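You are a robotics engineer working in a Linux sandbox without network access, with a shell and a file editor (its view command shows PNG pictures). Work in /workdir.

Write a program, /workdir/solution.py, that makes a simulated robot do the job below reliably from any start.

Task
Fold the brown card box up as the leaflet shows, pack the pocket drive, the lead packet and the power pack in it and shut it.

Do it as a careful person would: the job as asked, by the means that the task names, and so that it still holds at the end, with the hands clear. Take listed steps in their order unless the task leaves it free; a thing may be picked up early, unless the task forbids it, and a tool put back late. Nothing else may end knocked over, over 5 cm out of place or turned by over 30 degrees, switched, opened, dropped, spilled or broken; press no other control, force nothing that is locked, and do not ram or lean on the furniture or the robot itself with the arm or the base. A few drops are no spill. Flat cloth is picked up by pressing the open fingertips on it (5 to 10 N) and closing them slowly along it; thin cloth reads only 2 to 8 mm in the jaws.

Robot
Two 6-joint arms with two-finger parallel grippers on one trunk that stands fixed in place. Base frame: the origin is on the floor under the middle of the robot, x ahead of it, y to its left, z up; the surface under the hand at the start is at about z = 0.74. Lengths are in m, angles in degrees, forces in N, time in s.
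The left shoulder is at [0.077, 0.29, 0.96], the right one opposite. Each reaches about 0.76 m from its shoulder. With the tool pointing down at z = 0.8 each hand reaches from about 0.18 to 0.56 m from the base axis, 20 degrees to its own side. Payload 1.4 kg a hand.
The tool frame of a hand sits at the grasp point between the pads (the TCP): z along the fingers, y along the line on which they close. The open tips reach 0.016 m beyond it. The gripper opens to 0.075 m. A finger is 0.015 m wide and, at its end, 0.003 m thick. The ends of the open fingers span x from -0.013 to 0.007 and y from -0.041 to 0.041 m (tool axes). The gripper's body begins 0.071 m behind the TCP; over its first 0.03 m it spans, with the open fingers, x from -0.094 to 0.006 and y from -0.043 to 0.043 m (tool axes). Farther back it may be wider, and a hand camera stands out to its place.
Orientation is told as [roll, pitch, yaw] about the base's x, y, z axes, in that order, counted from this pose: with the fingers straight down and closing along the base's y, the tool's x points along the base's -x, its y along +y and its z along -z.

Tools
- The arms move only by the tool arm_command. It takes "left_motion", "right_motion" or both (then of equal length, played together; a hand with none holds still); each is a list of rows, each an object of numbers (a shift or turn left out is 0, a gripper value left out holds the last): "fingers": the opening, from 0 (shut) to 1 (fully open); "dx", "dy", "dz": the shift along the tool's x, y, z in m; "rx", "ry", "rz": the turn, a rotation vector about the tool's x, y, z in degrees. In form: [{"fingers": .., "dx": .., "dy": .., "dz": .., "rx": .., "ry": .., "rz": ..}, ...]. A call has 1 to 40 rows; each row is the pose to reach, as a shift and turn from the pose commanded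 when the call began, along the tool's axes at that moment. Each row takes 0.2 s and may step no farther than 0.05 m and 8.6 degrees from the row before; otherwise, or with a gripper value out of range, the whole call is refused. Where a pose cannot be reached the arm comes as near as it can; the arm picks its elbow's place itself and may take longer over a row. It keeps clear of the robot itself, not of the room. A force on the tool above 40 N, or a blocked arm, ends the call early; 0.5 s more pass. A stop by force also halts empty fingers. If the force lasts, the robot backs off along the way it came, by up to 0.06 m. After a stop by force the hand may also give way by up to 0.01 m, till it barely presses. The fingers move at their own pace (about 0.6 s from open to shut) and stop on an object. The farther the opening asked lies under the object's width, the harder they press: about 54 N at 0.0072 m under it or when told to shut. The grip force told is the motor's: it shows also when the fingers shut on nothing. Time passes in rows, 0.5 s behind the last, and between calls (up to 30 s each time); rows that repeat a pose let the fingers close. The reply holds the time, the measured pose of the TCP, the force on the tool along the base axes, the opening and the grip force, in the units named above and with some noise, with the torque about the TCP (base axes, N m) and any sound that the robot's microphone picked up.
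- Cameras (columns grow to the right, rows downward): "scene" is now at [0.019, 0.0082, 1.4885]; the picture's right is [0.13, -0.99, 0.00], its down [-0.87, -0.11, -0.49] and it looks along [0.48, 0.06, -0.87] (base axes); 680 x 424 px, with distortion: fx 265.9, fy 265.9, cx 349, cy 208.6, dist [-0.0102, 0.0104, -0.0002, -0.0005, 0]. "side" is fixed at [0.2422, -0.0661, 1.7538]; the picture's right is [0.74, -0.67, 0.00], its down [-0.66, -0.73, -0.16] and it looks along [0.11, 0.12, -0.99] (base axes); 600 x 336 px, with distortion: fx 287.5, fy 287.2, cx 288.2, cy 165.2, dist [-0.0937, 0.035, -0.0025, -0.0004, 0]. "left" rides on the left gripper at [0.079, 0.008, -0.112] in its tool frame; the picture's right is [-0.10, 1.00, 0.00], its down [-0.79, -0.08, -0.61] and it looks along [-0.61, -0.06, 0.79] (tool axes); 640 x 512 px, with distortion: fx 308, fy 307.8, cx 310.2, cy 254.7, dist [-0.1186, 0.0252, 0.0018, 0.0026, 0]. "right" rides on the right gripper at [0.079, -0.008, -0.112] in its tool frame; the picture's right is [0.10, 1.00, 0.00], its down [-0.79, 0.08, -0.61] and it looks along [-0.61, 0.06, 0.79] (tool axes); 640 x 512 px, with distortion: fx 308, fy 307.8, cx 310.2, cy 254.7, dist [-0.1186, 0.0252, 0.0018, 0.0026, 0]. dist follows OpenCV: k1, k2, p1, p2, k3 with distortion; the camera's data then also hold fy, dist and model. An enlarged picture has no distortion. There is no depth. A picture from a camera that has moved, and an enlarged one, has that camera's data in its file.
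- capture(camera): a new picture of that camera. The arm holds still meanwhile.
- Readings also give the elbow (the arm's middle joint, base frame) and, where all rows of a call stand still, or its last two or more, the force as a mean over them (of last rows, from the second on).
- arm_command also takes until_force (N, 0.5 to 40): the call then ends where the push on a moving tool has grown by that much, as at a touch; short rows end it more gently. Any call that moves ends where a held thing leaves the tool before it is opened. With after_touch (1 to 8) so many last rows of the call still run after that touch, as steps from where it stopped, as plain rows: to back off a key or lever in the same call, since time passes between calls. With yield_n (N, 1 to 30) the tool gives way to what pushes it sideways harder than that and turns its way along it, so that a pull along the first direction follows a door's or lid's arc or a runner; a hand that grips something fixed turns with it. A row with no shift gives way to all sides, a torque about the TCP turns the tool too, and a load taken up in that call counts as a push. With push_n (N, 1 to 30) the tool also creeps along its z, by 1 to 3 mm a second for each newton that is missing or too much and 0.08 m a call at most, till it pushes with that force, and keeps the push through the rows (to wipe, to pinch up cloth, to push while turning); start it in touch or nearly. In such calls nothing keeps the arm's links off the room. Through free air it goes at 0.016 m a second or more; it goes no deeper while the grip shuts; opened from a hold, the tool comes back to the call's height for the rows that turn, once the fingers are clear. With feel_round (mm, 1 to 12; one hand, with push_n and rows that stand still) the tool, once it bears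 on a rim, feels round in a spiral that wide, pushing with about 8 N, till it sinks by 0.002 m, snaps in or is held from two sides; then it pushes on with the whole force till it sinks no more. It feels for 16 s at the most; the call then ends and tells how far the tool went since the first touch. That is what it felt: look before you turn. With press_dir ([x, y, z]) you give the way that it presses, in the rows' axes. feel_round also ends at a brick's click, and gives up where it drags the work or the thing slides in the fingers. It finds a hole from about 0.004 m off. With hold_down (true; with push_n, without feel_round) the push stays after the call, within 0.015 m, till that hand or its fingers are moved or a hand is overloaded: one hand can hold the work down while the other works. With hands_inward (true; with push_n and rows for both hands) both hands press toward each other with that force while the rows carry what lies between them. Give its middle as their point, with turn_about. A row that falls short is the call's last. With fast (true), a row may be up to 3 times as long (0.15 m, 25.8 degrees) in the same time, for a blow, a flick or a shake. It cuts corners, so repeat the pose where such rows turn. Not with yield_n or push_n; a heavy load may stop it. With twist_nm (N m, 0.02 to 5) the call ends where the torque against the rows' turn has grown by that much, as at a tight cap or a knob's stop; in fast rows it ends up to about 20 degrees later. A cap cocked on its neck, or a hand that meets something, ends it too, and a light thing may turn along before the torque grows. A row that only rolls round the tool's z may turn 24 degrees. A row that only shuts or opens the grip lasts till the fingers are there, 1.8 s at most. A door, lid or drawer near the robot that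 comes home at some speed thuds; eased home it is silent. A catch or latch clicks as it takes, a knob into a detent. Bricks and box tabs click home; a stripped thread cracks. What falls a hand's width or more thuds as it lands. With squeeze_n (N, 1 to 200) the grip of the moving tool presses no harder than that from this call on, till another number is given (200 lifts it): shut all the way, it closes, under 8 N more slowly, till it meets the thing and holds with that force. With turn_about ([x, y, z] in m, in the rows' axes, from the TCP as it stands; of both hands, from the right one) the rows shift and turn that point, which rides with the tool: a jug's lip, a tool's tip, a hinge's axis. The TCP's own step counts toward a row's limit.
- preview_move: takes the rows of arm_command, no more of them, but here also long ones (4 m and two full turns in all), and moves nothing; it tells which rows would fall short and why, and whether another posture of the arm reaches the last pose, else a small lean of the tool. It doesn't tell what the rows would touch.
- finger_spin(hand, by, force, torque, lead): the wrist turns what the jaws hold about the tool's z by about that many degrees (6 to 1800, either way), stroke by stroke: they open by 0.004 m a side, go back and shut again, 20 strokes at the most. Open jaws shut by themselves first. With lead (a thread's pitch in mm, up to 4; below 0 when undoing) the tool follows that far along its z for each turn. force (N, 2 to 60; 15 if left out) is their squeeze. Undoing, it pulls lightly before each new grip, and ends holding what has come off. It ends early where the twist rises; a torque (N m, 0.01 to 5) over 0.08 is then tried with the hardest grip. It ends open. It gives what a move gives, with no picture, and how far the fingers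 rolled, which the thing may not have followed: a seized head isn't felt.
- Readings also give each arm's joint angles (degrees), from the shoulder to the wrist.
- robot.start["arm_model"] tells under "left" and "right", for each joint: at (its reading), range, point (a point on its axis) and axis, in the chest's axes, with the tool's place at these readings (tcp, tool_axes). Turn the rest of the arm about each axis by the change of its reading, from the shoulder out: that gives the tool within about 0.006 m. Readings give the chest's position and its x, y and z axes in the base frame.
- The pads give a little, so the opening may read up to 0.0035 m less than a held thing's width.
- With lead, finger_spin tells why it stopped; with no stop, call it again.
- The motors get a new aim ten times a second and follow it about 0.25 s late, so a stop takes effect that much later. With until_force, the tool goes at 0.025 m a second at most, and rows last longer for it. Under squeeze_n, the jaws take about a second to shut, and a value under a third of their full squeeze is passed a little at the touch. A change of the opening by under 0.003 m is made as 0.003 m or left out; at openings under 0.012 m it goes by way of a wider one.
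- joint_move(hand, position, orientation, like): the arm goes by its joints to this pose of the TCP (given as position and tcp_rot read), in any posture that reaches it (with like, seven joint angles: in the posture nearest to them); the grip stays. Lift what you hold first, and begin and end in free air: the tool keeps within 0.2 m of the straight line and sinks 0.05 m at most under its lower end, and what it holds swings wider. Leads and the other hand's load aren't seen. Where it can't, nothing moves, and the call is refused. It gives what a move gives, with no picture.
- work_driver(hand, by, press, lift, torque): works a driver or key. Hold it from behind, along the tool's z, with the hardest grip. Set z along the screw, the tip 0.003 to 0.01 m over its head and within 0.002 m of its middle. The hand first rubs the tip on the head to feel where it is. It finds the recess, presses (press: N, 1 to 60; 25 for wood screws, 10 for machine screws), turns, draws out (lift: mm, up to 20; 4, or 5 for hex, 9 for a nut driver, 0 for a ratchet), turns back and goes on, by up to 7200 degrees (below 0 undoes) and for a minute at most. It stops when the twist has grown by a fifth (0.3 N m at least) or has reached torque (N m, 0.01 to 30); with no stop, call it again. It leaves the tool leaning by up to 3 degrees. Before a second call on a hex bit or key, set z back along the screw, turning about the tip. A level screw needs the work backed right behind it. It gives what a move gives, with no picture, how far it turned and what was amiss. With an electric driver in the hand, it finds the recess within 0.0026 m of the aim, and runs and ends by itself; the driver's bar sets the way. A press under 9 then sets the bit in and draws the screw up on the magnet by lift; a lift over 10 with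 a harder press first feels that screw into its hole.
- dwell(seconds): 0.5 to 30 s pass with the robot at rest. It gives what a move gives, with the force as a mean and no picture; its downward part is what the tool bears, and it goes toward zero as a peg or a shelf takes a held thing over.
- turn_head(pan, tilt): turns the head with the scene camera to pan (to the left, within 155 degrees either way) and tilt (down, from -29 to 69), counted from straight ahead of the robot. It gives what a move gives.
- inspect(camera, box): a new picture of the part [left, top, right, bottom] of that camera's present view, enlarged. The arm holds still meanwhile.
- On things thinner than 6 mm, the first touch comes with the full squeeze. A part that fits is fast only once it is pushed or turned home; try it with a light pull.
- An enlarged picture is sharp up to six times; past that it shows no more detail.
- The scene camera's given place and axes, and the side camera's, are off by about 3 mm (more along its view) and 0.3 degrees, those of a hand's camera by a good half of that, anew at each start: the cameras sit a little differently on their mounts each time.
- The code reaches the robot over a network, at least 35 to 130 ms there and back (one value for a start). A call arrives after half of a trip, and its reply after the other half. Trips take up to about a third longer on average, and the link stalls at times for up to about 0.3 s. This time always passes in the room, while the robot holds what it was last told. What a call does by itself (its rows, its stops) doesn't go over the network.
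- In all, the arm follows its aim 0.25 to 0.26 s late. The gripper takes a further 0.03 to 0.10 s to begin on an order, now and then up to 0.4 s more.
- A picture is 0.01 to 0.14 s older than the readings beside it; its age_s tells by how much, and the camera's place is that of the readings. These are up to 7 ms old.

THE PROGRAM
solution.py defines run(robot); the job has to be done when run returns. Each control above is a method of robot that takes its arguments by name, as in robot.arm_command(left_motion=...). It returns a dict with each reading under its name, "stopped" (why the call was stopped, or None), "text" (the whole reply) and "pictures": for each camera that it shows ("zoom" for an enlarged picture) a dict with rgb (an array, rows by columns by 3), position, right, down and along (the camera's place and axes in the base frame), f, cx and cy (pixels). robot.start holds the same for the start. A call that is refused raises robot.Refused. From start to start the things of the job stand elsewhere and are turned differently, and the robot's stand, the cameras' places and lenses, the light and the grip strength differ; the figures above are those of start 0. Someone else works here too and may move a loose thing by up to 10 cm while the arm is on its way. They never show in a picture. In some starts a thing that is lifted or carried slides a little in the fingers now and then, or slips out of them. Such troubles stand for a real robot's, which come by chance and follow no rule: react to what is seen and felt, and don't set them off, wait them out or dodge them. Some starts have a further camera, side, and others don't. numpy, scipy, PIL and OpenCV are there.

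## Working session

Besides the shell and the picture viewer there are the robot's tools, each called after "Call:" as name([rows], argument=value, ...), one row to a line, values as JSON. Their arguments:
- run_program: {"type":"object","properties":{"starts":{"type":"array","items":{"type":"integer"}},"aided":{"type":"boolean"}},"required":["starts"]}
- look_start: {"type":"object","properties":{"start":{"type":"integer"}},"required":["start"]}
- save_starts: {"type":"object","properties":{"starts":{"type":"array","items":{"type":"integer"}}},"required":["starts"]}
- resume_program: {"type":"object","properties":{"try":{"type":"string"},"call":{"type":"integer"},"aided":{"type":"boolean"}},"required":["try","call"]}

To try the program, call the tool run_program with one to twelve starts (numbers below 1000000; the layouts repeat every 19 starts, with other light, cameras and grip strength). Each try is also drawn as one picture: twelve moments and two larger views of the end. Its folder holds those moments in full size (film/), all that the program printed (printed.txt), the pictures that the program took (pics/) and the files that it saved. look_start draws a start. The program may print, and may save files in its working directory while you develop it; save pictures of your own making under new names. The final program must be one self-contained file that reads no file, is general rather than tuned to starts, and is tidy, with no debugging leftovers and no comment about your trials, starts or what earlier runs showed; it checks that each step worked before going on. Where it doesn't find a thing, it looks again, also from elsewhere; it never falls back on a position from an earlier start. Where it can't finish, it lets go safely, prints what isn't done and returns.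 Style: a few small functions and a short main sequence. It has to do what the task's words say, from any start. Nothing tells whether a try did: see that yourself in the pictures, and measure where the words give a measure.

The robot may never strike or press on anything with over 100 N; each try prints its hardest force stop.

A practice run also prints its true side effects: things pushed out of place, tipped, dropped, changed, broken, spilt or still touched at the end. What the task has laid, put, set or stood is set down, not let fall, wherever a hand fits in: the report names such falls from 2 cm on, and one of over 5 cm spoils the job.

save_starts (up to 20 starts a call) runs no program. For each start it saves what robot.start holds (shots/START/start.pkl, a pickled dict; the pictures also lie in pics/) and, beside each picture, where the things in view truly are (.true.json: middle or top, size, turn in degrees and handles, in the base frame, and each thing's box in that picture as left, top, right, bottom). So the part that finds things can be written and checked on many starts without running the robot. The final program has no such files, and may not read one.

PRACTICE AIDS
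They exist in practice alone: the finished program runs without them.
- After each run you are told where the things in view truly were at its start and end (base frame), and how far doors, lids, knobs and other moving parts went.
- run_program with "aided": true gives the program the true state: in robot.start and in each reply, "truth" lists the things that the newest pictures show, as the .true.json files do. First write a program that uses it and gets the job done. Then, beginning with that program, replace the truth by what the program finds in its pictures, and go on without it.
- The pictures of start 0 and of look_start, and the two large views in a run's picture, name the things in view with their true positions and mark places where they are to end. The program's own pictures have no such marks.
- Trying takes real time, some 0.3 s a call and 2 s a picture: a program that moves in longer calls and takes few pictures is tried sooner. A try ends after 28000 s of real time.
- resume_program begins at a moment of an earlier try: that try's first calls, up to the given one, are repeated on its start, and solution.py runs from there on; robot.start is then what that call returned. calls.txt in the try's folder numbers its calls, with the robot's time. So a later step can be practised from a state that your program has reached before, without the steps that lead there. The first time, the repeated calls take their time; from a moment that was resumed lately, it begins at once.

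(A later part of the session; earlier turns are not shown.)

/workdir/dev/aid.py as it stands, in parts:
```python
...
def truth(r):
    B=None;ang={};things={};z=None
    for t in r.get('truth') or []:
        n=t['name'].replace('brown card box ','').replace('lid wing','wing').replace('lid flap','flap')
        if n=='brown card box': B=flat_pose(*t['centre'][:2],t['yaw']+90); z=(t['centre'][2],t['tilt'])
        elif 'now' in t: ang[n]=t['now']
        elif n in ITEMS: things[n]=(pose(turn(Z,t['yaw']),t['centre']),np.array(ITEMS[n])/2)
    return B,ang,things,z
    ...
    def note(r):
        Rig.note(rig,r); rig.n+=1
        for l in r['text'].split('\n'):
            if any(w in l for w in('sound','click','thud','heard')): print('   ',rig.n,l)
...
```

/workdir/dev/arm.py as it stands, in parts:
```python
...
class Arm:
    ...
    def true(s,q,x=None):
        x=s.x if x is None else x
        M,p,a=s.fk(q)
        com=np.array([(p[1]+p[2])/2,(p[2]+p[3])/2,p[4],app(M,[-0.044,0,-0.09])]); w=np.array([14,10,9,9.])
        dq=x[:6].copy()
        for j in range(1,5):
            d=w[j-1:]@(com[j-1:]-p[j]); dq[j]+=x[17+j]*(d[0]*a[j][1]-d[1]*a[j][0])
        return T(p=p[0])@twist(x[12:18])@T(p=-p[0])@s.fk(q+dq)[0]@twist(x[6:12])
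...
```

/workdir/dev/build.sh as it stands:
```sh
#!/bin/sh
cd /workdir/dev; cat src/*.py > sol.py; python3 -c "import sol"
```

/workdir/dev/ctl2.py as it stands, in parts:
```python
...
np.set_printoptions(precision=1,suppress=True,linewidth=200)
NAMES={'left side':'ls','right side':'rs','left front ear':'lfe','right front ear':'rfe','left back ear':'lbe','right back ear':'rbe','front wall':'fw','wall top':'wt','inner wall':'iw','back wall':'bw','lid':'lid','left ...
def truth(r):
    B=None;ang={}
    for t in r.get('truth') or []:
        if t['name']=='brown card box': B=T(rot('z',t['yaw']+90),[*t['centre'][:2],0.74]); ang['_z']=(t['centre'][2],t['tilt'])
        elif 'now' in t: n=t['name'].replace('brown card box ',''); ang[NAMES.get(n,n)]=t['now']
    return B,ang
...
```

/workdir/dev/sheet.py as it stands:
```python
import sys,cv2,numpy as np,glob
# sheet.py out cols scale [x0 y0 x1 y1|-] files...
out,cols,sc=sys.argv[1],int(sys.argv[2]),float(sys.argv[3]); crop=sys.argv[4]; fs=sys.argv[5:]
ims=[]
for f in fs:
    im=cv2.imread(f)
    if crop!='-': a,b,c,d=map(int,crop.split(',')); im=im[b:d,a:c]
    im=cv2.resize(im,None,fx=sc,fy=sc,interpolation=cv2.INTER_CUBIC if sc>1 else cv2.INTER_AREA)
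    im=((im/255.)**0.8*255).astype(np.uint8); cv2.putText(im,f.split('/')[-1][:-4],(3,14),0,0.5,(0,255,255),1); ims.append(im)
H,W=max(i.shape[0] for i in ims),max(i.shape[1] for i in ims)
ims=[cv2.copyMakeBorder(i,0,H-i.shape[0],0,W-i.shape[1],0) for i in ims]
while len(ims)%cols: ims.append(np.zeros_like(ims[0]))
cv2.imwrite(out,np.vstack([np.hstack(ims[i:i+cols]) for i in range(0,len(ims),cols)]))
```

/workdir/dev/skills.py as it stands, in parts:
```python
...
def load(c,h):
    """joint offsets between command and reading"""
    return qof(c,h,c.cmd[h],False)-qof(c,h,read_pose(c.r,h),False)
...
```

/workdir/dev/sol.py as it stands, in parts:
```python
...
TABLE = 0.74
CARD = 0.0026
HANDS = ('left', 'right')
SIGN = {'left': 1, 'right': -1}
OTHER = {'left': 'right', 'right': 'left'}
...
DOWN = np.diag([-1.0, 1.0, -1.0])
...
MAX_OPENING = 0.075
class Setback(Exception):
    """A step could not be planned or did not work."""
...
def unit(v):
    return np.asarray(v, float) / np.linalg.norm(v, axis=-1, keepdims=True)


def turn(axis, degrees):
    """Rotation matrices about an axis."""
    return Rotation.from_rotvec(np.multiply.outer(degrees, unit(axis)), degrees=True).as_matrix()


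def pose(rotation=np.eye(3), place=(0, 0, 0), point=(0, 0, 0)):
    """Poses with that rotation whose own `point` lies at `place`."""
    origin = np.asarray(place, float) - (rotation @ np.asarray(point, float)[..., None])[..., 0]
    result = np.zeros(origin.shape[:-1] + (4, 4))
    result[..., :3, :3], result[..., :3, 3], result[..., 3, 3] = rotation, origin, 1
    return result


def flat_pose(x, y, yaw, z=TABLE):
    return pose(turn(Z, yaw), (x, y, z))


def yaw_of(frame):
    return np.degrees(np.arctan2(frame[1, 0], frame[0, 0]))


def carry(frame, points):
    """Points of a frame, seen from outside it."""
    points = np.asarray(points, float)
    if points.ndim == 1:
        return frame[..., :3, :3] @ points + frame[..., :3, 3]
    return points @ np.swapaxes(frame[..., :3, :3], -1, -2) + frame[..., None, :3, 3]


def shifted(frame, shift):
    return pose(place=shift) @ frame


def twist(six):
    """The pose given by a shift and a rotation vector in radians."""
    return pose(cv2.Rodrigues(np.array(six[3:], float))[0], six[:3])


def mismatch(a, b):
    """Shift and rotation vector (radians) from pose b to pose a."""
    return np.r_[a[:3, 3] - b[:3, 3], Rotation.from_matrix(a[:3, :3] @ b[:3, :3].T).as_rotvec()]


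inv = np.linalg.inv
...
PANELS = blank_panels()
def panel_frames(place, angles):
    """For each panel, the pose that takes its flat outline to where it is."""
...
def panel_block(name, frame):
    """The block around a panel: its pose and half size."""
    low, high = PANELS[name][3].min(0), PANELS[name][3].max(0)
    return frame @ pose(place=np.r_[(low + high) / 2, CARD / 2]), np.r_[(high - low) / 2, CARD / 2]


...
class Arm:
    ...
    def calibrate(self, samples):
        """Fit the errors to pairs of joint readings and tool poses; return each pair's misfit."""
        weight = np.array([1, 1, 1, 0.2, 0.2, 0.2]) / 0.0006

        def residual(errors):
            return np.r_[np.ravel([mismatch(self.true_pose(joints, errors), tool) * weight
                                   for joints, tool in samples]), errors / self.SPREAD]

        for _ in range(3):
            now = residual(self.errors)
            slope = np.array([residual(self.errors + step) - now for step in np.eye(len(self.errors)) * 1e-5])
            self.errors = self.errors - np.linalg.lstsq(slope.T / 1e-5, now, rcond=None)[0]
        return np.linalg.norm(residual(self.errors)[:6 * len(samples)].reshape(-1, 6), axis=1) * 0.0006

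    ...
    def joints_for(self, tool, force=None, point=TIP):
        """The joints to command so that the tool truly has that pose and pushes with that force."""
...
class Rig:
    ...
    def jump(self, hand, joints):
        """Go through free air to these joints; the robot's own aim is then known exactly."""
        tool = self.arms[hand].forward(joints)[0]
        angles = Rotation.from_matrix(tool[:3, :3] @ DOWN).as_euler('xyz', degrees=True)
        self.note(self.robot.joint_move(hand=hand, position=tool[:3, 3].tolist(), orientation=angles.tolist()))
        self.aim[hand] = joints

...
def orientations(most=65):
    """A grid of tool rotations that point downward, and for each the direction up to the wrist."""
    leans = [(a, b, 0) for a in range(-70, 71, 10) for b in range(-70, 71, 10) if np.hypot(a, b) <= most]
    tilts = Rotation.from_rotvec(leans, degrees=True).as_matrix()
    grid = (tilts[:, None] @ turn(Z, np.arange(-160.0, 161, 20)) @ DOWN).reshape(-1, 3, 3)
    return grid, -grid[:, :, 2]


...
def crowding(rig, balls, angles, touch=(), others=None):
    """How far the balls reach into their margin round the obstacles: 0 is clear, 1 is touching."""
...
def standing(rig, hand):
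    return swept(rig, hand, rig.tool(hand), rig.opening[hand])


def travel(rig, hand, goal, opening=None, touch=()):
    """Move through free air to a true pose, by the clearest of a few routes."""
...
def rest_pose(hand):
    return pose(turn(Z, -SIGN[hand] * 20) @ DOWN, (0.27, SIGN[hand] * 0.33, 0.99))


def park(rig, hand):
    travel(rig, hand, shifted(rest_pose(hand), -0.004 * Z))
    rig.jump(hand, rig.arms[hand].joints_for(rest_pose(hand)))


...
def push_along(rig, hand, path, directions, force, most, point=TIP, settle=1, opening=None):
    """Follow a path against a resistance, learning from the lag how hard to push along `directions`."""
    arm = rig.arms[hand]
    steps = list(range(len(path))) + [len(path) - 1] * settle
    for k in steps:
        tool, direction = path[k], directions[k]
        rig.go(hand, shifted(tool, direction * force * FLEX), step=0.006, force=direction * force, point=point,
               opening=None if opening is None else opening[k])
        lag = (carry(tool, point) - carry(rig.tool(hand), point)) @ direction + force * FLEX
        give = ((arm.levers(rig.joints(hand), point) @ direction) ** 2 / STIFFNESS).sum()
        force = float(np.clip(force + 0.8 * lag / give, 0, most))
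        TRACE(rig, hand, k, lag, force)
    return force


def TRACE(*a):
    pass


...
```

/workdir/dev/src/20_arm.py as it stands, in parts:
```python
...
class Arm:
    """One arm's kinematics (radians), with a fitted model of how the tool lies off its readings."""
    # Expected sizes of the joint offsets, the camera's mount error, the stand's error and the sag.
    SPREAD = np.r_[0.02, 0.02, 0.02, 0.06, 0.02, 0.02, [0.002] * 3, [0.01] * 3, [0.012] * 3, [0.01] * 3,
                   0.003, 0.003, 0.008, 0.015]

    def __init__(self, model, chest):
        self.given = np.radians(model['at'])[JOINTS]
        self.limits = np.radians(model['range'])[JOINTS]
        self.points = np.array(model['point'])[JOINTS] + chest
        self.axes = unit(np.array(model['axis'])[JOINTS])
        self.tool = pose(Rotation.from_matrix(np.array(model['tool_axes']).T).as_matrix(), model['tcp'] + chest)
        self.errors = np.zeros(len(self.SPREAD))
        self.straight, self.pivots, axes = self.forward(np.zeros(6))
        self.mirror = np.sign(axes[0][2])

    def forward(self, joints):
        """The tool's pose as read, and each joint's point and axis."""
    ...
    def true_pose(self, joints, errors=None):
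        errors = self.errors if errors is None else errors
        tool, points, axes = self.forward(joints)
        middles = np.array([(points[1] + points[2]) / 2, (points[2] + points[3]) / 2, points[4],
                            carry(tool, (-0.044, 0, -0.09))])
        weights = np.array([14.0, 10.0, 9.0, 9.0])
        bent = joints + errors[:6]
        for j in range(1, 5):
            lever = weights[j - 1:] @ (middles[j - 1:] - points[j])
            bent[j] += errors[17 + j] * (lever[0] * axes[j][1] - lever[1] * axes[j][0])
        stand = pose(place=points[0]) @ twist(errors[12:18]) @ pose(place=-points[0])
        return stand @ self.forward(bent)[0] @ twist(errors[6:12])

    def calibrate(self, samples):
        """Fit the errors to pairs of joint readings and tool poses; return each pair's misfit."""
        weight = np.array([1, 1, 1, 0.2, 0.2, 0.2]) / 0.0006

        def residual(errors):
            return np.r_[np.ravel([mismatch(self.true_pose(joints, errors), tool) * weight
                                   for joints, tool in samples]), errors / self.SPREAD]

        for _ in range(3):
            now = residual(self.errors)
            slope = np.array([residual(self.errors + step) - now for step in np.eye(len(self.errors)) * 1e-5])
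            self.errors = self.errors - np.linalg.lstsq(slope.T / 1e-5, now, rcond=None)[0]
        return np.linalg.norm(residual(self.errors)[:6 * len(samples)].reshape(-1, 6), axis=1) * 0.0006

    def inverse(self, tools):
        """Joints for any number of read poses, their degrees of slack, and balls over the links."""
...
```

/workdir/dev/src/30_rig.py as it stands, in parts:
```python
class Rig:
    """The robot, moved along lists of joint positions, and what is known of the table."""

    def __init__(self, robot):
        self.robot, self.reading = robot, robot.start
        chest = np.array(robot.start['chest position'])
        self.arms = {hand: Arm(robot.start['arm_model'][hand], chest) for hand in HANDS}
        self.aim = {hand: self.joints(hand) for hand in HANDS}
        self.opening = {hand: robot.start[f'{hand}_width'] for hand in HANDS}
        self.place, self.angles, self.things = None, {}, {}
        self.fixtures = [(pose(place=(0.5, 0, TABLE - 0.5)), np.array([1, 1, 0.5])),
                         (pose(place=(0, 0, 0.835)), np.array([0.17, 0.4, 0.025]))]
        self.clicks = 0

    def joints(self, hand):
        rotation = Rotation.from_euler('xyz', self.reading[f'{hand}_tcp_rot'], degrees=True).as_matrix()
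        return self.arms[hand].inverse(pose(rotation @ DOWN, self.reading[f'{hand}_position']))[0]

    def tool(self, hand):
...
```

```bash
cd /workdir && python3 dev/sheet.py /tmp/s.png 4 0.6 - $(for s in 1 3 6 7 8 10 12 13 15 16 17 18; do echo shots/$s/pics/000_scene.png; done)
```

```text
(no output)
```

View /tmp/s.png

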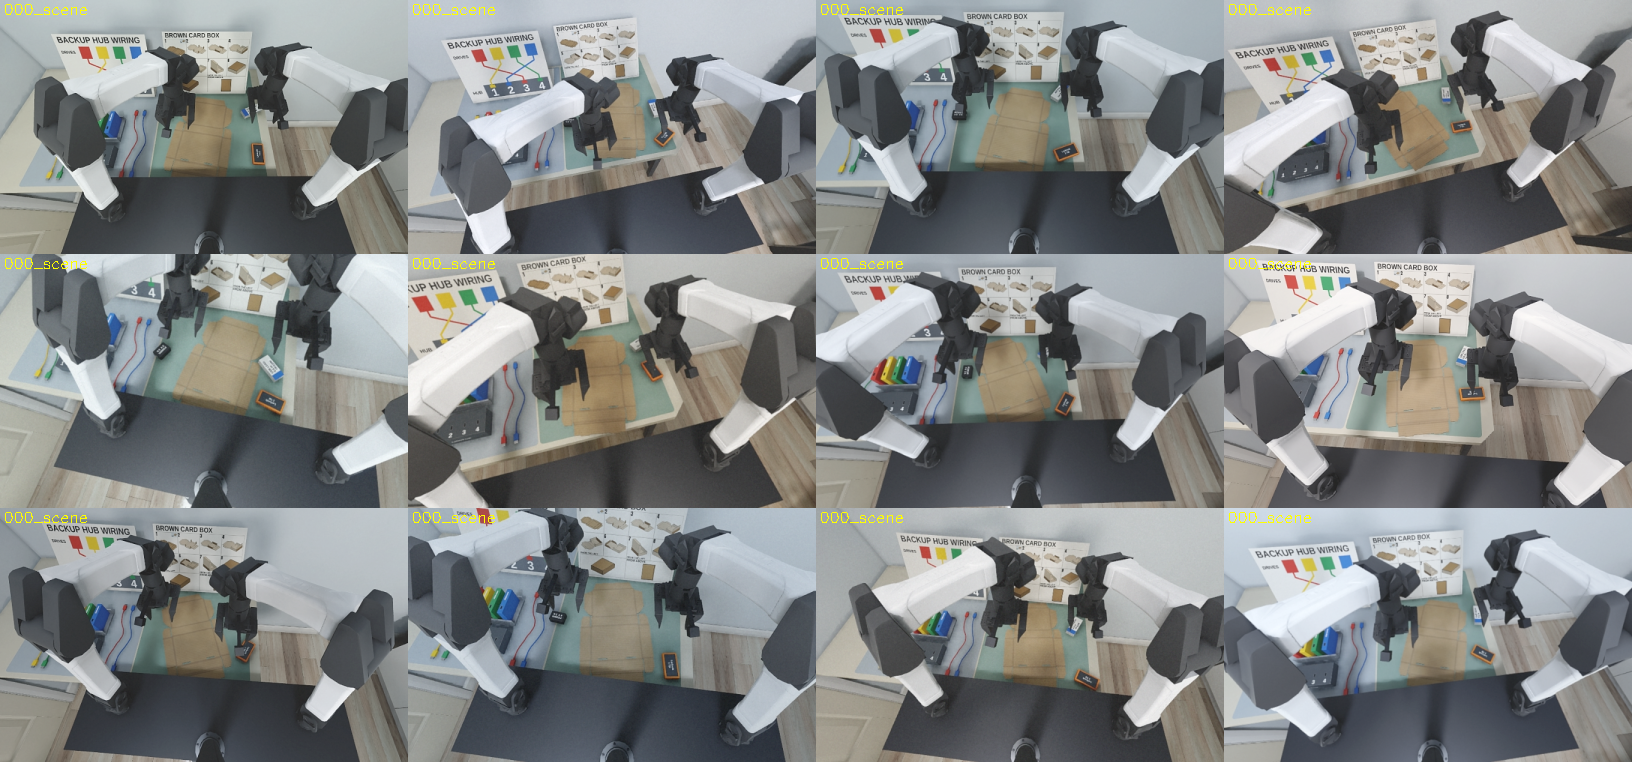

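```bash
cd /workdir && python3 - <<'EOF'
import re
p='dev/src/20_arm.py'; s=open(p).read()
s=s.replace("""    SPREAD = np.r_[0.02, 0.02, 0.02, 0.06, 0.02, 0.02, [0.002] * 3, [0.01] * 3, [0.012] * 3, [0.01] * 3,
                   0.003, 0.003, 0.008, 0.015]

    def __init__(self, model, chest):
""","""    SPREAD = np.r_[0.02, 0.02, 0.02, 0.06, 0.02, 0.03, [0.0015] * 3, [0.003] * 3, [0.012] * 3, [0.012] * 3,
                   0.003, 0.003, 0.008, 0.015]

    def __init__(self, model, chest, mount):
        self.mount = mount
""")
s=s.replace("""        return stand @ self.forward(bent)[0] @ twist(errors[6:12])
""","""        return stand @ self.forward(bent)[0]

    def camera(self, joints, errors=None):
        errors = self.errors if errors is None else errors
        return self.true_pose(joints, errors) @ self.mount @ twist(errors[6:12])
""")
s=s.replace("""pairs of joint readings and tool poses""","""pairs of joint readings and camera poses""")
s=s.replace("""mismatch(self.true_pose(joints, errors), tool) * weight
                                   for joints, tool in samples]""","""mismatch(self.camera(joints, errors), camera) * weight
                                   for joints, camera in samples]""")
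open(p,'w').write(s)
p='dev/src/30_rig.py'; s=open(p).read()
s=s.replace("""        self.arms = {hand: Arm(robot.start['arm_model'][hand], chest) for hand in HANDS}
""","""        self.lenses = robot.start['pictures']
        self.head = given_camera(self.lenses['scene'])
        self.arms = {hand: Arm(robot.start['arm_model'][hand], chest,
                               inv(self.read_tool(hand)) @ given_camera(self.lenses[hand])) for hand in HANDS}
""")
s=s.replace("""    def joints(self, hand):
        rotation = Rotation.from_euler('xyz', self.reading[f'{hand}_tcp_rot'], degrees=True).as_matrix()
        return self.arms[hand].inverse(pose(rotation @ DOWN, self.reading[f'{hand}_position']))[0]
""","""    def read_tool(self, hand):
        rotation = Rotation.from_euler('xyz', self.reading[f'{hand}_tcp_rot'], degrees=True).as_matrix()
        return pose(rotation @ DOWN, self.reading[f'{hand}_position'])

    def joints(self, hand):
        return self.arms[hand].inverse(self.read_tool(hand))[0]
""")
s=s.replace("""class Rig:""","""def given_camera(picture):
    axes = np.transpose([picture['right'], picture['down'], picture['along']])
    return pose(Rotation.from_matrix(axes).as_matrix(), picture['position'])


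class Rig:""")
open(p,'w').write(s)
EOF
python3 - <<'EOF'
import pickle
st=pickle.load(open('/workdir/shots/3/start.pkl','rb'))
print({k:v for k,v in st['pictures']['left'].items() if k!='rgb'}); print(st['left_position'],st['left_tcp_rot'],st['left_joint angles'])
h=pickle.load(open('/workdir/dev/hand_pics.pkl','rb')); print(type(h),len(h)); 
EOF
ls runs/005_start0 runs/004_start13; grep -n "position" runs/004_start13/printed.txt | head -3
```

```text
{'position': array([0.1951, 0.0119, 1.0637]), 'right': array([ 1.014e-01,  9.949e-01, -2.000e-04]), 'down': array([ 0.7853, -0.08  ,  0.6138]), 'along': array([ 0.6107, -0.0624, -0.7895]), 'f': 308.0, 'cx': 310.2, 'cy': 254.7, 'fy': 307.8, 'dist': array([-0.1186,  0.0252,  0.0018,  0.0026,  0.    ]), 'model': 'radial', 'age_s': 0.032}
[0.2736, 0.0037, 0.952] [-0.1, -0.2, -0.2] [49.0, 27.0, 0.0, 77.4, 75.4, 90.1, 48.9]
<class 'list'> 4
runs/004_start13:
calls.txt
film
film.png
log.pkl
pics
printed.txt
solution.py

runs/005_start0:
calls.txt
film
film.png
log.pkl
pics
printed.txt
res.pkl
solution.py
```

```bash
cd /workdir && cat > dev/src/40_vision.py <<'EOF'
# ---------------------------------------------------------------- seeing

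def project(lens, camera, points):
    local = (points - camera[:3, 3]) @ camera[:3, :3]
    return local[..., :2] / np.maximum(local[..., 2:], 0.01) * lens['f'] + (lens['cx'], lens['cy'])


class View:
    """An enlarged picture as brightness, redness and yellowness; blank where an arm is in the way."""

    def __init__(self, picture, camera, balls):
        self.lens, self.camera = picture, camera
        logs = np.log(cv2.GaussianBlur(picture['rgb'].astype(np.float32), (0, 0), 0.9) + 6)
        self.colour = logs @ np.float32([[1 / 3, 1, 0], [1 / 3, -1, 1], [1 / 3, 0, -1]])
        depths = (balls[:, :3] - camera[:3, 3]) @ camera[:3, 2]
        for ball, depth in zip(balls, depths):
            if depth > 2.5 * ball[3] + 0.02:
                centre = self.pixels(ball[:3]).astype(int).tolist()
                cv2.circle(self.colour, centre, int((ball[3] + 0.003) / depth * picture['f']), [np.nan] * 3, -1)

    def pixels(self, points):
        return project(self.lens, self.camera, points)

    def sample(self, pixels):
        return cv2.remap(self.colour, pixels.astype(np.float32), None, cv2.INTER_LINEAR, borderValue=[np.nan] * 3)


def take_view(rig, camera, points):
    """A picture of the part of a camera's field that holds these points."""
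    frame = rig.head if camera == 'scene' else rig.arms[camera].camera(rig.joints(camera))
    lens = rig.lenses[camera]
    pixels, size = project(lens, frame, points), np.array(lens['rgb'].shape[1::-1])
    half = size * min((np.ptp(pixels, axis=0) / size).max() * 0.55, 0.5)
    middle = np.clip((pixels.min(0) + pixels.max(0)) / 2, half, size - half)
    reply = rig.robot.inspect(camera=camera, box=np.r_[middle - half, middle + half].astype(int).tolist())
    rig.note(reply)
    balls = np.concatenate([rig.arms[hand].balls(rig.tool(hand), rig.opening[hand])[1] for hand in HANDS])
    return View(reply['pictures']['zoom'], frame, balls)


def outline_samples(step=0.005):
    """Points along each panel's outline, with the panel's number and the outward direction."""
    samples = []
    for number, (*_, outline) in enumerate(PANELS.values()):
        sense = np.sign(cv2.contourArea(outline.astype(np.float32), True))
        for a, b in zip(outline, np.roll(outline, -1, 0)):
            count = int(np.linalg.norm(b - a) / step)
            outward = unit(((b - a)[1], (a - b)[0], 0)) * sense
            samples += [(number, (*(a + (b - a) * (k + 0.5) / count), CARD / 2), outward) for k in range(count)]
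    return [np.array(column) for column in zip(*samples)]


OWNER, OUTLINE, OUTWARD = outline_samples()


def outline_points(frames, local=OUTLINE):
    frames = np.array(list(frames.values()))[OWNER]
    return np.einsum('nij,nj->ni', frames[:, :3, :3], local) + frames[:, :3, 3]


def visible_edges(view, frames, blockers):
    """Which outline samples show as edges, where on the card they lie, their pixels and normals."""
    axes = np.array(list(frames.values()))[OWNER, :3, :3]
    points, outward = outline_points(frames), np.einsum('nij,nj->ni', axes, OUTWARD)
    sight = view.camera[:3, 3] - points
    face = np.sign((sight * axes[:, :, 2]).sum(1)) * ((sight * outward).sum(1) < 0)
    local = OUTLINE + np.outer(face, Z * CARD / 2)
    blocks = [panel_block(name, frame) for name, frame in frames.items()] + list(blockers)
    into, halves = inv(np.array([block[0] for block in blocks])), np.array([block[1] for block in blocks])[:, None]
    covered = (np.abs(carry(into, points + outward * 0.0035)) < halves).all(-1)
    start = carry(into, points + unit(sight) * 0.005)
    ray = carry(into, view.camera[:3, 3])[:, None] - start + 1e-12
    a, b = (halves - start) / ray, (-halves - start) / ray
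    covered |= np.maximum(np.minimum(a, b).max(-1), 0) < np.minimum(np.maximum(a, b).min(-1), 1)
    covered[OWNER, np.arange(len(OWNER))] = False
    points = outline_points(frames, local)
    pixels = view.pixels(points)
    along = view.pixels(points + np.cross(axes[:, :, 2], outward) * 0.001) - pixels
    normals = unit(along[:, ::-1] * (1, -1) + 1e-9)
    normals *= np.sign((normals * (view.pixels(points + outward * 0.001) - pixels)).sum(1))[:, None]
    return ~covered.any(0), local, pixels, normals


def edge_strength(view, pixels, normals, reach):
    """For each whole offset along the normals, how much the picture looks like an edge of card."""
    offsets = np.arange(-reach - 3, reach + 4)
    colours = view.sample(pixels[:, None] + normals[:, None] * offsets[:, None])
    step = np.linalg.norm((colours[:, 2:-4] - colours[:, 4:-2]) * (0.6, 2, 1), axis=-1)
    card = np.clip((colours[:, :-6, 1] - 0.04) / 0.08, 0, 1)
    return card * step / (step + 0.12)


def fit_edges(views, scene, spread, reaches, blockers=()):
    """Fit the values that `scene` turns into panel frames; also give the share of edges found."""
    values = np.zeros(len(spread))
    for reach in reaches:
        frames, matches, expected = scene(values), [], 0
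        for view in views:
            shown, local, pixels, normals = visible_edges(view, frames, blockers)
            strength = edge_strength(view, pixels, normals, reach)
            shown &= np.isfinite(strength[:, reach])
            strength = np.nan_to_num(strength)
            best = (strength * (1 - 0.3 * np.linspace(-1, 1, 2 * reach + 1) ** 2))[:, 1:-1].argmax(1) + 1
            before, peak, after = np.take_along_axis(strength, best[:, None] + [-1, 0, 1], 1).T
            offset = best - reach + np.clip((before - after) / (2 * (before + after - 2 * peak) - 1e-6), -1, 1)
            found = shown & (peak > 0.35)
            matches.append((view, found, local, (pixels + normals * offset[:, None])[found], normals[found]))
            expected += shown.sum()

        def residual(values):
            frames = scene(values)
            return np.concatenate([((view.pixels(outline_points(frames, local)[found]) - goal) * normals).sum(1)
                                   for view, found, local, goal, normals in matches])

        misfit, scale = residual(values), reach / 3
        slope = np.array([residual(values + step) - misfit for step in np.diag(spread) * 1e-3]).T * 1e3
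        change = np.zeros(len(spread))
        for _ in range(5):
            weight = 0.1 / (scale ** 2 + (misfit + slope @ change) ** 2)
            change = -np.linalg.solve(slope.T @ (slope * weight[:, None]) + np.eye(len(spread)),
                                      slope.T @ (weight * misfit) + values / spread)
        values = values + change * spread
    return values, (np.abs(misfit + slope @ change) < 2).sum() / max(expected, 1)


def edge_score(views, frames, blockers):
    """How well the pictures bear out the edges of these panel frames."""
    score = 0
    for view in views:
        shown, _, pixels, normals = visible_edges(view, frames, blockers)
        score += np.nansum(edge_strength(view, pixels, normals, 2).max(1)[shown] - 0.4)
    return score
EOF
dev/build.sh; cat > /tmp/c.py <<'EOF'
import sys; sys.path.insert(0,'/workdir/dev')
from aid import *
import json
np.set_printoptions(precision=2)
for s in range(19):
    st=pickle.load(open(f'/workdir/shots/{s}/start.pkl','rb')); t=json.load(open(f'/workdir/shots/{s}/pics/000_scene.true.json'))
    t=t if isinstance(t,list) else t['things']
    B=truth({'truth':t})[0]; out=[]
    for c in ('scene','left','right'):
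        p=st['pictures'][c]; v=View(p,given_camera(p),np.zeros((0,4)))
        col=v.colour.reshape(-1,3); 
        if c=='scene':
            g=np.mgrid[-.15:.3:.004,-.22:.22:.004]; col=v.sample(v.pixels(carry(B,np.stack([g[0],g[1],0*g[0]],-1).reshape(-1,3)).reshape(g[0].shape+(3,)))).reshape(-1,3)
        col=col[(col[:,0]>4.2)]
        card=col[(col[:,1]>0.1)&(col[:,2]>0.15)]; mat=col[(col[:,1]<-0.08)&(col[:,2]>-0.05)]
        out.append(f'{np.median(card,0) if len(card) else 0} {np.median(mat,0) if len(mat) else 0}')
    print(s,' | '.join(out))
EOF
python3 /tmp/c.py
```

```text
0 [4.68 0.21 0.36] [ 4.65 -0.12  0.14] | [4.74 0.2  0.35] [ 4.71 -0.14  0.14] | [4.77 0.19 0.34] [ 4.77 -0.13  0.14]
1 [4.72 0.14 0.32] [ 4.69 -0.24  0.09] | [4.75 0.18 0.34] [ 4.72 -0.2   0.11] | [4.66 0.13 0.31] [ 4.65 -0.26  0.09]
2 [4.75 0.17 0.26] [ 4.85 -0.18  0.03] | [4.69 0.2  0.29] [ 4.77 -0.17  0.06] | [4.72 0.17 0.25] [ 4.84 -0.19  0.02]
3 [4.83 0.13 0.24] [ 4.8  -0.22  0.02] | [4.76 0.13 0.26] [ 4.82 -0.24  0.03] | [4.67 0.16 0.26] [ 4.69 -0.19  0.07]
4 [4.69 0.17 0.29] [ 4.68 -0.21  0.05] | [4.96 0.17 0.28] [ 4.97 -0.22  0.05] | [4.63 0.2  0.31] [ 4.65 -0.19  0.07]
5 [4.67 0.19 0.29] [ 4.74 -0.19  0.05] | [4.66 0.18 0.28] [ 4.77 -0.21  0.05] | [4.6  0.15 0.27] [ 4.67 -0.23  0.04]
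6 [4.75 0.11 0.26] [ 4.72 -0.25  0.04] | [4.78 0.13 0.26] [ 4.66 -0.23  0.05] | [4.65 0.11 0.27] [ 4.83 -0.25  0.03]
7 [4.71 0.2  0.32] [ 4.84 -0.17  0.08] | [4.61 0.19 0.3 ] [ 4.75 -0.17  0.09] | [4.61 0.16 0.31] [ 4.73 -0.21  0.08]
8 [4.41 0.11 0.3 ] [ 4.82 -0.21  0.05] | [5.   0.11 0.23] [ 4.93 -0.2   0.05] | [4.62 0.12 0.29] [ 5.02 -0.22  0.04]
9 [4.67 0.19 0.27] [ 4.78 -0.19  0.04] | [4.63 0.2  0.38] [ 4.85 -0.19  0.05] | [4.61 0.14 0.24] [ 4.69 -0.24  0.01]
10 [4.69 0.2  0.37] [ 4.83 -0.15  0.12] | [4.71 0.19 0.31] [ 4.87 -0.12  0.11] | [4.57 0.17 0.29] [ 4.72 -0.15  0.12]
11 [4.85 0.22 0.31] [ 4.95 -0.11  0.09] | [4.76 0.13 0.27] [ 4.87 -0.22  0.03] | [4.75 0.13 0.28] [ 4.85 -0.21  0.04]
12 [4.8  0.13 0.27] [ 4.7  -0.21  0.05] | [4.77 0.16 0.3 ] [ 4.62 -0.19  0.09] | [4.84 0.14 0.28] [ 4.71 -0.21  0.07]
13 [5.   0.15 0.22] [ 4.93 -0.13  0.06] | [5.14 0.16 0.2 ] [ 5.05 -0.11  0.04] | [5.04 0.12 0.2 ] [ 4.93 -0.16  0.04]
14 [4.71 0.14 0.28] [ 4.77 -0.19  0.06] | [4.76 0.19 0.33] [ 4.86 -0.14  0.1 ] | [4.78 0.17 0.29] [ 4.87 -0.17  0.07]
15 [4.62 0.13 0.26] [ 4.57 -0.24  0.05] | [4.64 0.15 0.27] [ 4.59 -0.23  0.07] | [4.55 0.14 0.26] [ 4.54 -0.24  0.06]
16 [4.27 0.12 0.25] [ 4.73 -0.22  0.  ] | [5.   0.13 0.2 ] [ 4.97 -0.16  0.04] | [4.82 0.12 0.19] [ 4.79 -0.18  0.02]
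17 [4.76 0.16 0.3 ] [ 4.81 -0.18  0.07] | [4.83 0.14 0.29] [ 4.85 -0.18  0.07] | [4.77 0.13 0.28] [ 4.83 -0.21  0.06]
18 [4.77 0.11 0.23] [ 4.9 -0.2  0. ] | [4.8  0.14 0.25] [ 4.78 -0.18  0.04] | [4.65 0.12 0.25] [ 4.95 -0.22  0.01]
```

```bash
cd /workdir && python3 - <<'EOF'
p='dev/src/40_vision.py'; s=open(p).read()
s=s.replace('''    """An enlarged picture as brightness, redness and yellowness; blank where an arm is in the way."""
''','''    """A picture as brightness, redness and yellowness beyond the mat's; blank behind the arms."""
''')
s=s.replace('''        depths = (balls''','''        green = (self.colour[..., 2] - self.colour[..., 1] > 0.17) & (self.colour[..., 1] < 0) & (self.colour[..., 0] > 4)
        self.colour -= np.median(self.colour[green], 0) if green.mean() > 0.02 else np.float32((4.8, -0.18, 0.06))
        depths = (balls''')
s=s.replace('''    card = np.clip((colours[:, :-6, 1] - 0.04) / 0.08, 0, 1)
    return card * step / (step + 0.12)
''','''    return like_card(colours[:, :-6]) * step / (step + 0.12)
''')
s=s.replace('''def edge_strength(''','''def like_card(colour):
    return np.clip((0.17 - np.abs(colour[..., 1] - 0.39)) / 0.06, 0, 1)


def edge_strength(''')
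s+='''

def block_corners(blocks):
    signs = np.array(list(itertools.product((1, -1), repeat=3)))
    return np.array([carry(frame, signs * half) for frame, half in blocks])


def card_corners(place, angles):
    return block_corners([panel_block(name, frame) for name, frame in panel_frames(place, angles).items()])


def locate(view, likeness, corners, near, reach, turns, step):
    """The level pose around `near` at which a shape's silhouette best fits what looks like it."""
    size, count = int((np.abs(corners).max() * 1.6 + 0.015) / step), int(reach / step)
    axis = np.arange(-size - count, size + count + 1) * step
    ground = np.stack(np.meshgrid(axis + near[0, 3], axis + near[1, 3], [TABLE]), -1)[:, :, 0]
    picture = np.nan_to_num(likeness(view.sample(view.pixels(ground)))).astype(np.float32)
    eye, results = view.camera[:3, 3], []
    for angle in turns:
        points = carry(near @ pose(turn(Z, angle)), corners)
        shadows = eye + (points - eye) * (TABLE - eye[2]) / (points[..., 2:] - eye[2])
        mask = np.zeros((2 * size + 1,) * 2, np.float32)
        for shadow in np.round(((shadows - near[:3, 3])[..., :2] / step + size) * 8).astype(np.int32):
            cv2.fillConvexPoly(mask, cv2.convexHull(shadow), 1.0, shift=3)
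        ring = cv2.dilate(mask, np.ones((2 * int(0.008 / step) + 1,) * 2)) - mask
        fit = cv2.matchTemplate(picture, mask / mask.sum() - 0.5 * ring / ring.sum(), cv2.TM_CCORR)
        _, score, _, (column, row) = cv2.minMaxLoc(fit)
        results.append((score, (column - count) * step, (row - count) * step, angle))
    score, x, y, angle = max(results)
    return shifted(near @ pose(turn(Z, angle)), (x, y, 0)), score


def find_blank(rig):
    """Find the flat blank and, by it, how the head's camera truly sits."""
    view = take_view(rig, 'scene', np.array(list(itertools.product((0.15, 0.8), (-0.35, 0.35), [TABLE]))))
    rough = locate(view, like_card, card_corners(np.eye(4), {}), flat_pose(0.39, 0, 0), 0.2, range(-42, 43, 3), 0.004)[0]
    view = take_view(rig, 'scene', card_corners(rough, {}).reshape(-1, 3))
    values, share = fit_edges([view], lambda values: panel_frames(rough @ twist(values), {}),
                              [0.02, 0.02, 0.006, 0.006, 0.006, 0.1], (16, 10, 6, 4, 3))
    if share < 0.6:
        raise Setback('the flat box is not in view')
    seen = rough @ twist(values)
    rig.place = flat_pose(seen[0, 3], seen[1, 3], yaw_of(seen))
    rig.head = rig.place @ inv(seen) @ rig.head
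    return share


def sighting(rig, hand, search):
    """The joints and the true pose of a hand's camera, measured on the flat blank."""
    view = take_view(rig, hand, card_corners(rig.place, {}).reshape(-1, 3))

    def scene(values):
        return panel_frames(view.camera @ twist(values) @ inv(view.camera) @ rig.place, {})

    starts = [np.radians((0, 0, 0, a, b, 0)) for a, b in itertools.product(np.arange(-search, search + 1), repeat=2)]
    first = max(starts, key=lambda values: edge_score([view], scene(values), (), 5))
    values, share = fit_edges([view], lambda values: scene(values + first), [0.012] * 3 + [0.05] * 3,
                              (24, 16, 12, 8, 6, 4, 3, 3))
    return (rig.joints(hand), view.camera @ inv(twist(values + first))), share


def survey_poses(rig, hand, count=7):
    """Widely different tool poses from which a hand's camera sees the blank."""
    arm = rig.arms[hand]
    tools = pose(orientations(45)[0], carry(rig.place, (0.03, 0.03 * SIGN[hand], 0)), carry(arm.mount, 0.3 * Z))
    slack, balls = arm.balls(tools, MAX_OPENING)
    tools = tools[(slack > 10) & ((tools @ arm.mount)[:, 2, 2] < -0.6)
                  & (crowding(rig, balls, {}, others=standing(rig, OTHER[hand])) <= 0)]
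    joints = arm.inverse(tools)[0] * (2, 2, 2, 1, 1, 0.6)
    picks = [np.linalg.norm(joints - joints.mean(0), axis=1).argmin()]
    while len(picks) < count:
        picks.append(np.linalg.norm(joints[:, None] - joints[picks], axis=-1).min(1).argmax())
    return tools[picks[:1] + sorted(picks[1:], key=lambda k: SIGN[hand] * joints[k, 5])]


def calibrate(rig, hand):
    """Learn where a hand truly is for its readings, by looking at the blank from several poses."""
    samples = []
    for tool in survey_poses(rig, hand):
        travel(rig, hand, tool)
        sample, share = sighting(rig, hand, 3 if samples else 8)
        TRACE('sight', share, mismatch(sample[1], rig.arms[hand].camera(sample[0])) * 1e3)
        if share > 0.6:
            samples.append(sample)
            misfits = rig.arms[hand].calibrate(samples)
    TRACE('misfits', misfits * 1e3, rig.arms[hand].errors * 1e3)
    park(rig, hand)
    if len(samples) < 4:
        raise Setback(f'the {hand} hand does not see the box')
'''
s=s.replace('''def edge_score(views, frames, blockers):''','''def edge_score(views, frames, blockers, reach=2):''').replace("edge_strength(view, pixels, normals, 2).max","edge_strength(view, pixels, normals, reach).max")
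open(p,'w').write(s)
p='dev/src/20_arm.py'; s=open(p).read()
s=s.replace("""        weight = np.array([1, 1, 1, 0.2, 0.2, 0.2]) / 0.0006
""","""        weight, ahead = np.array([1, 1, 1, 0.2, 0.2, 0.2]) / 0.0006, pose(place=0.2 * Z)
""").replace("mismatch(self.camera(joints, errors), camera) * weight","mismatch(self.camera(joints, errors) @ ahead, camera @ ahead) * weight")
open(p,'w').write(s)
p='dev/src/50_skills.py'; s=open(p).read()
s=s.replace("pose(turn(Z, -SIGN[hand] * 20) @ DOWN, (0.27, SIGN[hand] * 0.33, 0.99))","pose(turn(Z, -SIGN[hand] * 60) @ DOWN, (0.28, SIGN[hand] * 0.33, 0.98))")
s=s.replace("TRACE(rig, hand, k, lag, force)","TRACE('push', k, lag * 1e3, force)")
open(p,'w').write(s)
EOF
dev/build.sh
cat > dev/aid.py <<'EOF'
"""practice only: truth and printing"""
import pickle, sys, time
import sol
from sol import *
np.set_printoptions(precision=1,suppress=True,linewidth=200)
ITEMS={'pocket drive':(0.098,0.054,0.017),'lead packet':(0.1,0.042,0.022),'power pack':(0.06,0.042,0.026)}
SH=lambda n:''.join(w[0] for w in n.split()) if ' ' in n else n
def truth(r):
    B=None;ang={};things={};z=None
    for t in r.get('truth') or []:
        n=t['name'].replace('brown card box ','').replace('lid wing','wing').replace('lid flap','flap')
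        if n=='brown card box': B=flat_pose(*t['centre'][:2],t['yaw']+90); z=(t['centre'][2],t['tilt'])
        elif 'now' in t: ang[n]=t['now']
        elif n in ITEMS: things[n]=(pose(turn(Z,t['yaw']),t['centre']),np.array(ITEMS[n])/2)
    return B,ang,things,z
def fmt(x):
    if isinstance(x,(float,np.floating)): return f'{x:.2f}' if abs(x)<2 else f'{x:.1f}'
    return str(x)
def trace(*a): print(*map(fmt,a))
def angles_text(ang): return ' '.join(f'{SH(k)}={v:.0f}' for k,v in sorted(ang.items()) if abs(v)>2.5)
def say(rig,tag,r=None):
    B,ang,_,z=truth(r or rig.reading); t=f'{rig.n} {tag}: TRUE '+angles_text(ang)
    if B is not None and rig.place is not None:
        D=inv(rig.place)@B; t+=f' box {D[:2,3]*1e3} {yaw_of(D):.0f}'+(f' {z}' if z[1] or z[0]>0.7425 else '')
    print(t)
def save(rig):
    pickle.dump({k:v for k,v in rig.__dict__.items() if k not in('robot','note','reading')},open(f'state_{rig.n}.pkl','wb'))
def begin(robot,state=None,keep=False):
    if state:
        rig=Rig.__new__(Rig); rig.__dict__.update(pickle.load(open(state,'rb'))); rig.robot=robot; rig.reading=robot.start
    else:
        rig=Rig(robot); rig.n=0
    def note(r):
        Rig.note(rig,r); rig.n+=1
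        for l in r['text'].split('\n'):
            if any(w in l for w in('sound','click','thud','heard')): print('   ',rig.n,l[:200])
    rig.note=note; sol.TRACE=trace
    if keep:
        plain=sol.take_view
        def kept(rig,camera,points):
            v=plain(rig,camera,points)
            balls=np.concatenate([rig.arms[h].balls(rig.tool(h),rig.opening[h])[1] for h in HANDS])
            lens=dict(v.lens); lens['rgb']=cv2.imencode('.png',lens['rgb'])[1]
            pickle.dump(dict(name=camera,lens=lens,camera=v.camera,balls=balls,place=rig.place,angles=dict(rig.angles),things=dict(rig.things),truth=rig.reading.get('truth')),open(f'view_{rig.n:04d}.pkl','wb'))
            return v
        sol.take_view=kept
    return rig
def load_view(path):
    d=pickle.load(open(path,'rb')); d['lens']['rgb']=cv2.imdecode(d['lens']['rgb'],1)
    return View(d['lens'],d['camera'],d['balls']),d
def overlay(view,place,angles,blocks=(),scale=1):
    im=view.lens['rgb'][:,:,::-1].copy(); im[np.isnan(view.colour[...,0]),0]=160
    im=cv2.resize(im,None,fx=scale,fy=scale,interpolation=cv2.INTER_CUBIC)
    shown,_,px,nn=visible_edges(view,panel_frames(place,angles),blocks)
    good=np.nan_to_num(edge_strength(view,px,nn,2)).max(1)>0.35
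    for p,g in zip(px[shown],good[shown]): cv2.circle(im,tuple(((p+.5)*scale).astype(int).tolist()),1,(0,255,255) if g else (0,0,255),-1)
    for c in block_corners(blocks): cv2.polylines(im,[cv2.convexHull((view.pixels(c)*scale).astype(np.int32))],True,(255,0,255),1)
    return im
EOF
cat > solution.py <<'EOF'
import sys; sys.path.insert(0,'/workdir/dev')
from aid import *
def run(robot):
    t0=time.time()
    rig=begin(robot,keep=True)
    for h in HANDS: rig.jump(h,rig.arms[h].joints_for(rest_pose(h)))
    print(find_blank(rig)); say(rig,'blank')
    for h in HANDS: calibrate(rig,h)
    print('real',time.time()-t0); save(rig)
    for c in ('scene','left','right'): sol.take_view(rig,c,card_corners(rig.place,{}).reshape(-1,3))
    for n,b in truth(robot.start)[2].items(): sol.take_view(rig,'scene',block_corners([(b[0],b[1]+0.06)])[0])
    print('real',time.time()-t0)
EOF
```

```text
(no output)
```

Call:
run_program(starts=[0], aided=true)

```text
start 0: the program crashed; ended at 3 s after 3 calls; force stops 0; side effects: none; picture: runs/019_start0/film.png
truly, at the start (base frame, m): brown card box middle [0.368, 0.021, 0.741], turned -106.0 degrees; pocket drive middle [0.368, -0.213, 0.748], turned 147.0 degrees; brown card box inside top [0.37, 0.02, 0.743], turned -106.0 degrees; lead packet middle [0.513, -0.221, 0.751], turned 63.0 degrees; power pack middle [0.315, 0.229, 0.753], turned -51.0 degrees; brown card box left front ear middle [0.307, 0.161, 0.741], turned to -0.0 degrees (shut 90.0, open 0.0); brown card box front wall middle [0.276, 0.047, 0.741], turned to -0.0 degrees (shut 90.0, open 0.0); brown card box wall top middle [0.252, 0.054, 0.741], turned to -0.0 degrees (shut 90.0, open 0.0); brown card box left side middle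 [0.401, 0.134, 0.741], turned to 0.0 degrees (shut 90.0, open 0.0); brown card box inner wall middle [0.229, 0.061, 0.741], turned to 0.0 degrees (shut 90.0, open 0.0); brown card box right side middle [0.336, -0.093, 0.741], turned to 0.0 degrees (shut 90.0, open 0.0); brown card box right back ear middle [0.427, -0.119, 0.741], turned to 0.0 degrees (shut 90.0, open 0.0); brown card box right front ear middle [0.242, -0.065, 0.741], turned to -0.0 degrees (shut 90.0, open 0.0); brown card box left back ear middle [0.492, 0.108, 0.741], turned to 0.0 degrees (shut 90.0, open 0.0); brown card box right lid wing middle [0.52, -0.135, 0.741], turned to 0.0 degrees (shut 90.0, open 0.0); brown card box back wall middle [0.46, -0.006, 0.741], turned to -0.0 degrees (shut 90.0, open 0.0)
truly, at the end (base frame, m): brown card box middle [0.368, 0.021, 0.741], turned -106.0 degrees; pocket drive middle [0.368, -0.213, 0.748], turned 147.0 degrees; brown card box inside top [0.37, 0.02, 0.743], turned -106.0 degrees; lead packet middle [0.513, -0.221, 0.751], turned 63.0 degrees; power pack middle [0.315, 0.229, 0.753], turned -51.0 degrees; blue usb plug middle [0.25, 0.328, 0.744], turned -90.0 degrees; red usb plug middle [0.25, 0.37, 0.744], turned -90.0 degrees; blue usb lead middle [0.405, 0.315, 0.743]; red usb lead middle [0.405, 0.357, 0.743]; usb hub middle [0.323, 0.5, 0.764], turned -90.0 degrees; brown card box left front ear middle [0.307, 0.161, 0.741], turned to -0.0 degrees (shut 90.0, open 0.0); drive bank middle [0.462, 0.5, 0.785], turned -90.0 degrees; brown card box left side middle [0.401, 0.134, 0.741], turned to 0.0 degrees (shut 90.0, open 0.0); brown card box right side middle [0.336, -0.093, 0.741], turned to 0.0 degrees (shut 90.0, open 0.0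); brown card box right back ear middle [0.427, -0.119, 0.741], turned to 0.0 degrees (shut 90.0, open 0.0); brown card box right front ear middle [0.242, -0.065, 0.741], turned to -0.0 degrees (shut 90.0, open 0.0)
truly, parts that move: brown card box left front ear turns from 90 (shut) to 0 (open) degrees: -0 at the start, -0 to -0 on the way, -0 at the end; brown card box front wall turns from 90 (shut) to 0 (open) degrees: -0 at the start, -0 to -0 on the way, -0 at the end; brown card box wall top turns from 90 (shut) to 0 (open) degrees: -0 at the start, -0 to -0 on the way, -0 at the end; brown card box left side turns from 90 (shut) to 0 (open) degrees: 0 at the start, 0 to 0 on the way, 0 at the end; brown card box inner wall turns from 90 (shut) to 0 (open) degrees: 0 at the start, 0 to 0 on the way, 0 at the end; brown card box right side turns from 90 (shut) to 0 (open) degrees: 0 at the start, 0 to 0 on the way, 0 at the end; brown card box right back ear turns from 90 (shut) to 0 (open) degrees: 0 at the start, 0 to 0 on the way, 0 at the end; brown card box right front ear turns from 90 (shut) to 0 (open) degrees: -0 at the start, -0 to -0 on the way, -0 at the end
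Traceback (most recent call last):
  File "solution.py", line 7, in run
    print(find_blank(rig)); say(rig,'blank')
          ~~~~~~~~~~^^^^^
  File "/workdir/dev/sol.py", line 619, in find_blank
    view = take_view(rig, 'scene', np.array(list(itertools.product((0.15, 0.8), (-0.35, 0.35), [TABLE]))))
  File "/workdir/dev/aid.py", line 41, in kept
    v=plain(rig,camera,points)
  File "/workdir/dev/sol.py", line 486, in take_view
    balls = np.concatenate([rig.arms[hand].balls(rig.tool(hand), rig.opening[hand])[1] for hand in HANDS])
                                                 ~~~~~~~~^^^^^^
  File "/workdir/dev/sol.py", line 303, in tool
    return self.arms[hand].true_pose(self.joints(hand))
                                     ~~~~~~~~~~~^^^^^^
  File "/workdir/dev/sol.py", line 300, in joints
    return self.arms[hand].inverse(self.read_tool(hand))[0]
                                   ~~~~~~~~~~~~~~^^^^^^
  File "/workdir/dev/sol.py", line 296, in read_tool
    rotation = Rotation.from_euler('xyz', self.reading[f'{hand}_tcp_rot'], degrees=True).as_matrix()
                                          ~~~~~~~~~~~~^^^^^^^^^^^^^^^^^^^
KeyError: 'left_tcp_rot'
```

```bash
cd /workdir && python3 - <<'EOF'
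p='dev/src/40_vision.py'; s=open(p).read()
s=s.replace("""    rig.note(reply)
    balls""","""    balls""")
open(p,'w').write(s)
p='dev/aid.py'; s=open(p).read()
s=s.replace("""    if keep:
        plain=sol.take_view
        def kept(rig,camera,points):
            v=plain(rig,camera,points)
""","""    if True:
        plain=sol.take_view
        def kept(rig,camera,points):
            v=plain(rig,camera,points); rig.n+=1
            if not keep: return v
""")
open(p,'w').write(s)
EOF
dev/build.sh; cat > /tmp/m.py <<'EOF'
import sys; sys.path.insert(0,'/workdir/dev')
from aid import *
class R:
    start=pickle.load(open('/workdir/shots/5/start.pkl','rb'))
    def inspect(s,camera,box): return {'pictures':{'zoom':s.start['pictures'][camera]}}
rig=Rig(R()); t=time.time()
try: print(find_blank(rig))
except Setback as e: print(e)
print(rig.place[:3,3]*1e3,yaw_of(rig.place),time.time()-t)
print(np.degrees(rig.arms['left'].inverse(survey_poses(rig,'left'))[0]))
t=time.time();print(sighting(rig,'left',8)[1],time.time()-t)
EOF
python3 /tmp/m.py
```

```text
0.991304347826087
[398.8 -32.8 740. ] -8.193198569784983 0.1709918975830078
[[ 35.4  29.5  96.2  48.4  81.9  15.8]
 [ 55.4  30.1 101.9  30.9 128.1 -90.6]
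 [ 32.2  54.5  51.   74.5  90.  -87.8]
 [ 36.5  13.9 144.8 -23.   97.  -86.4]
 [ 62.2  51.1  71.6  72.4 130.1   7.8]
 [ 20.2  56.7  56.5  73.1  45.6  97.7]
 [ 48.   14.8 142.  -19.2  92.  107.2]]
0.8676470588235294 1.2634668350219727
```

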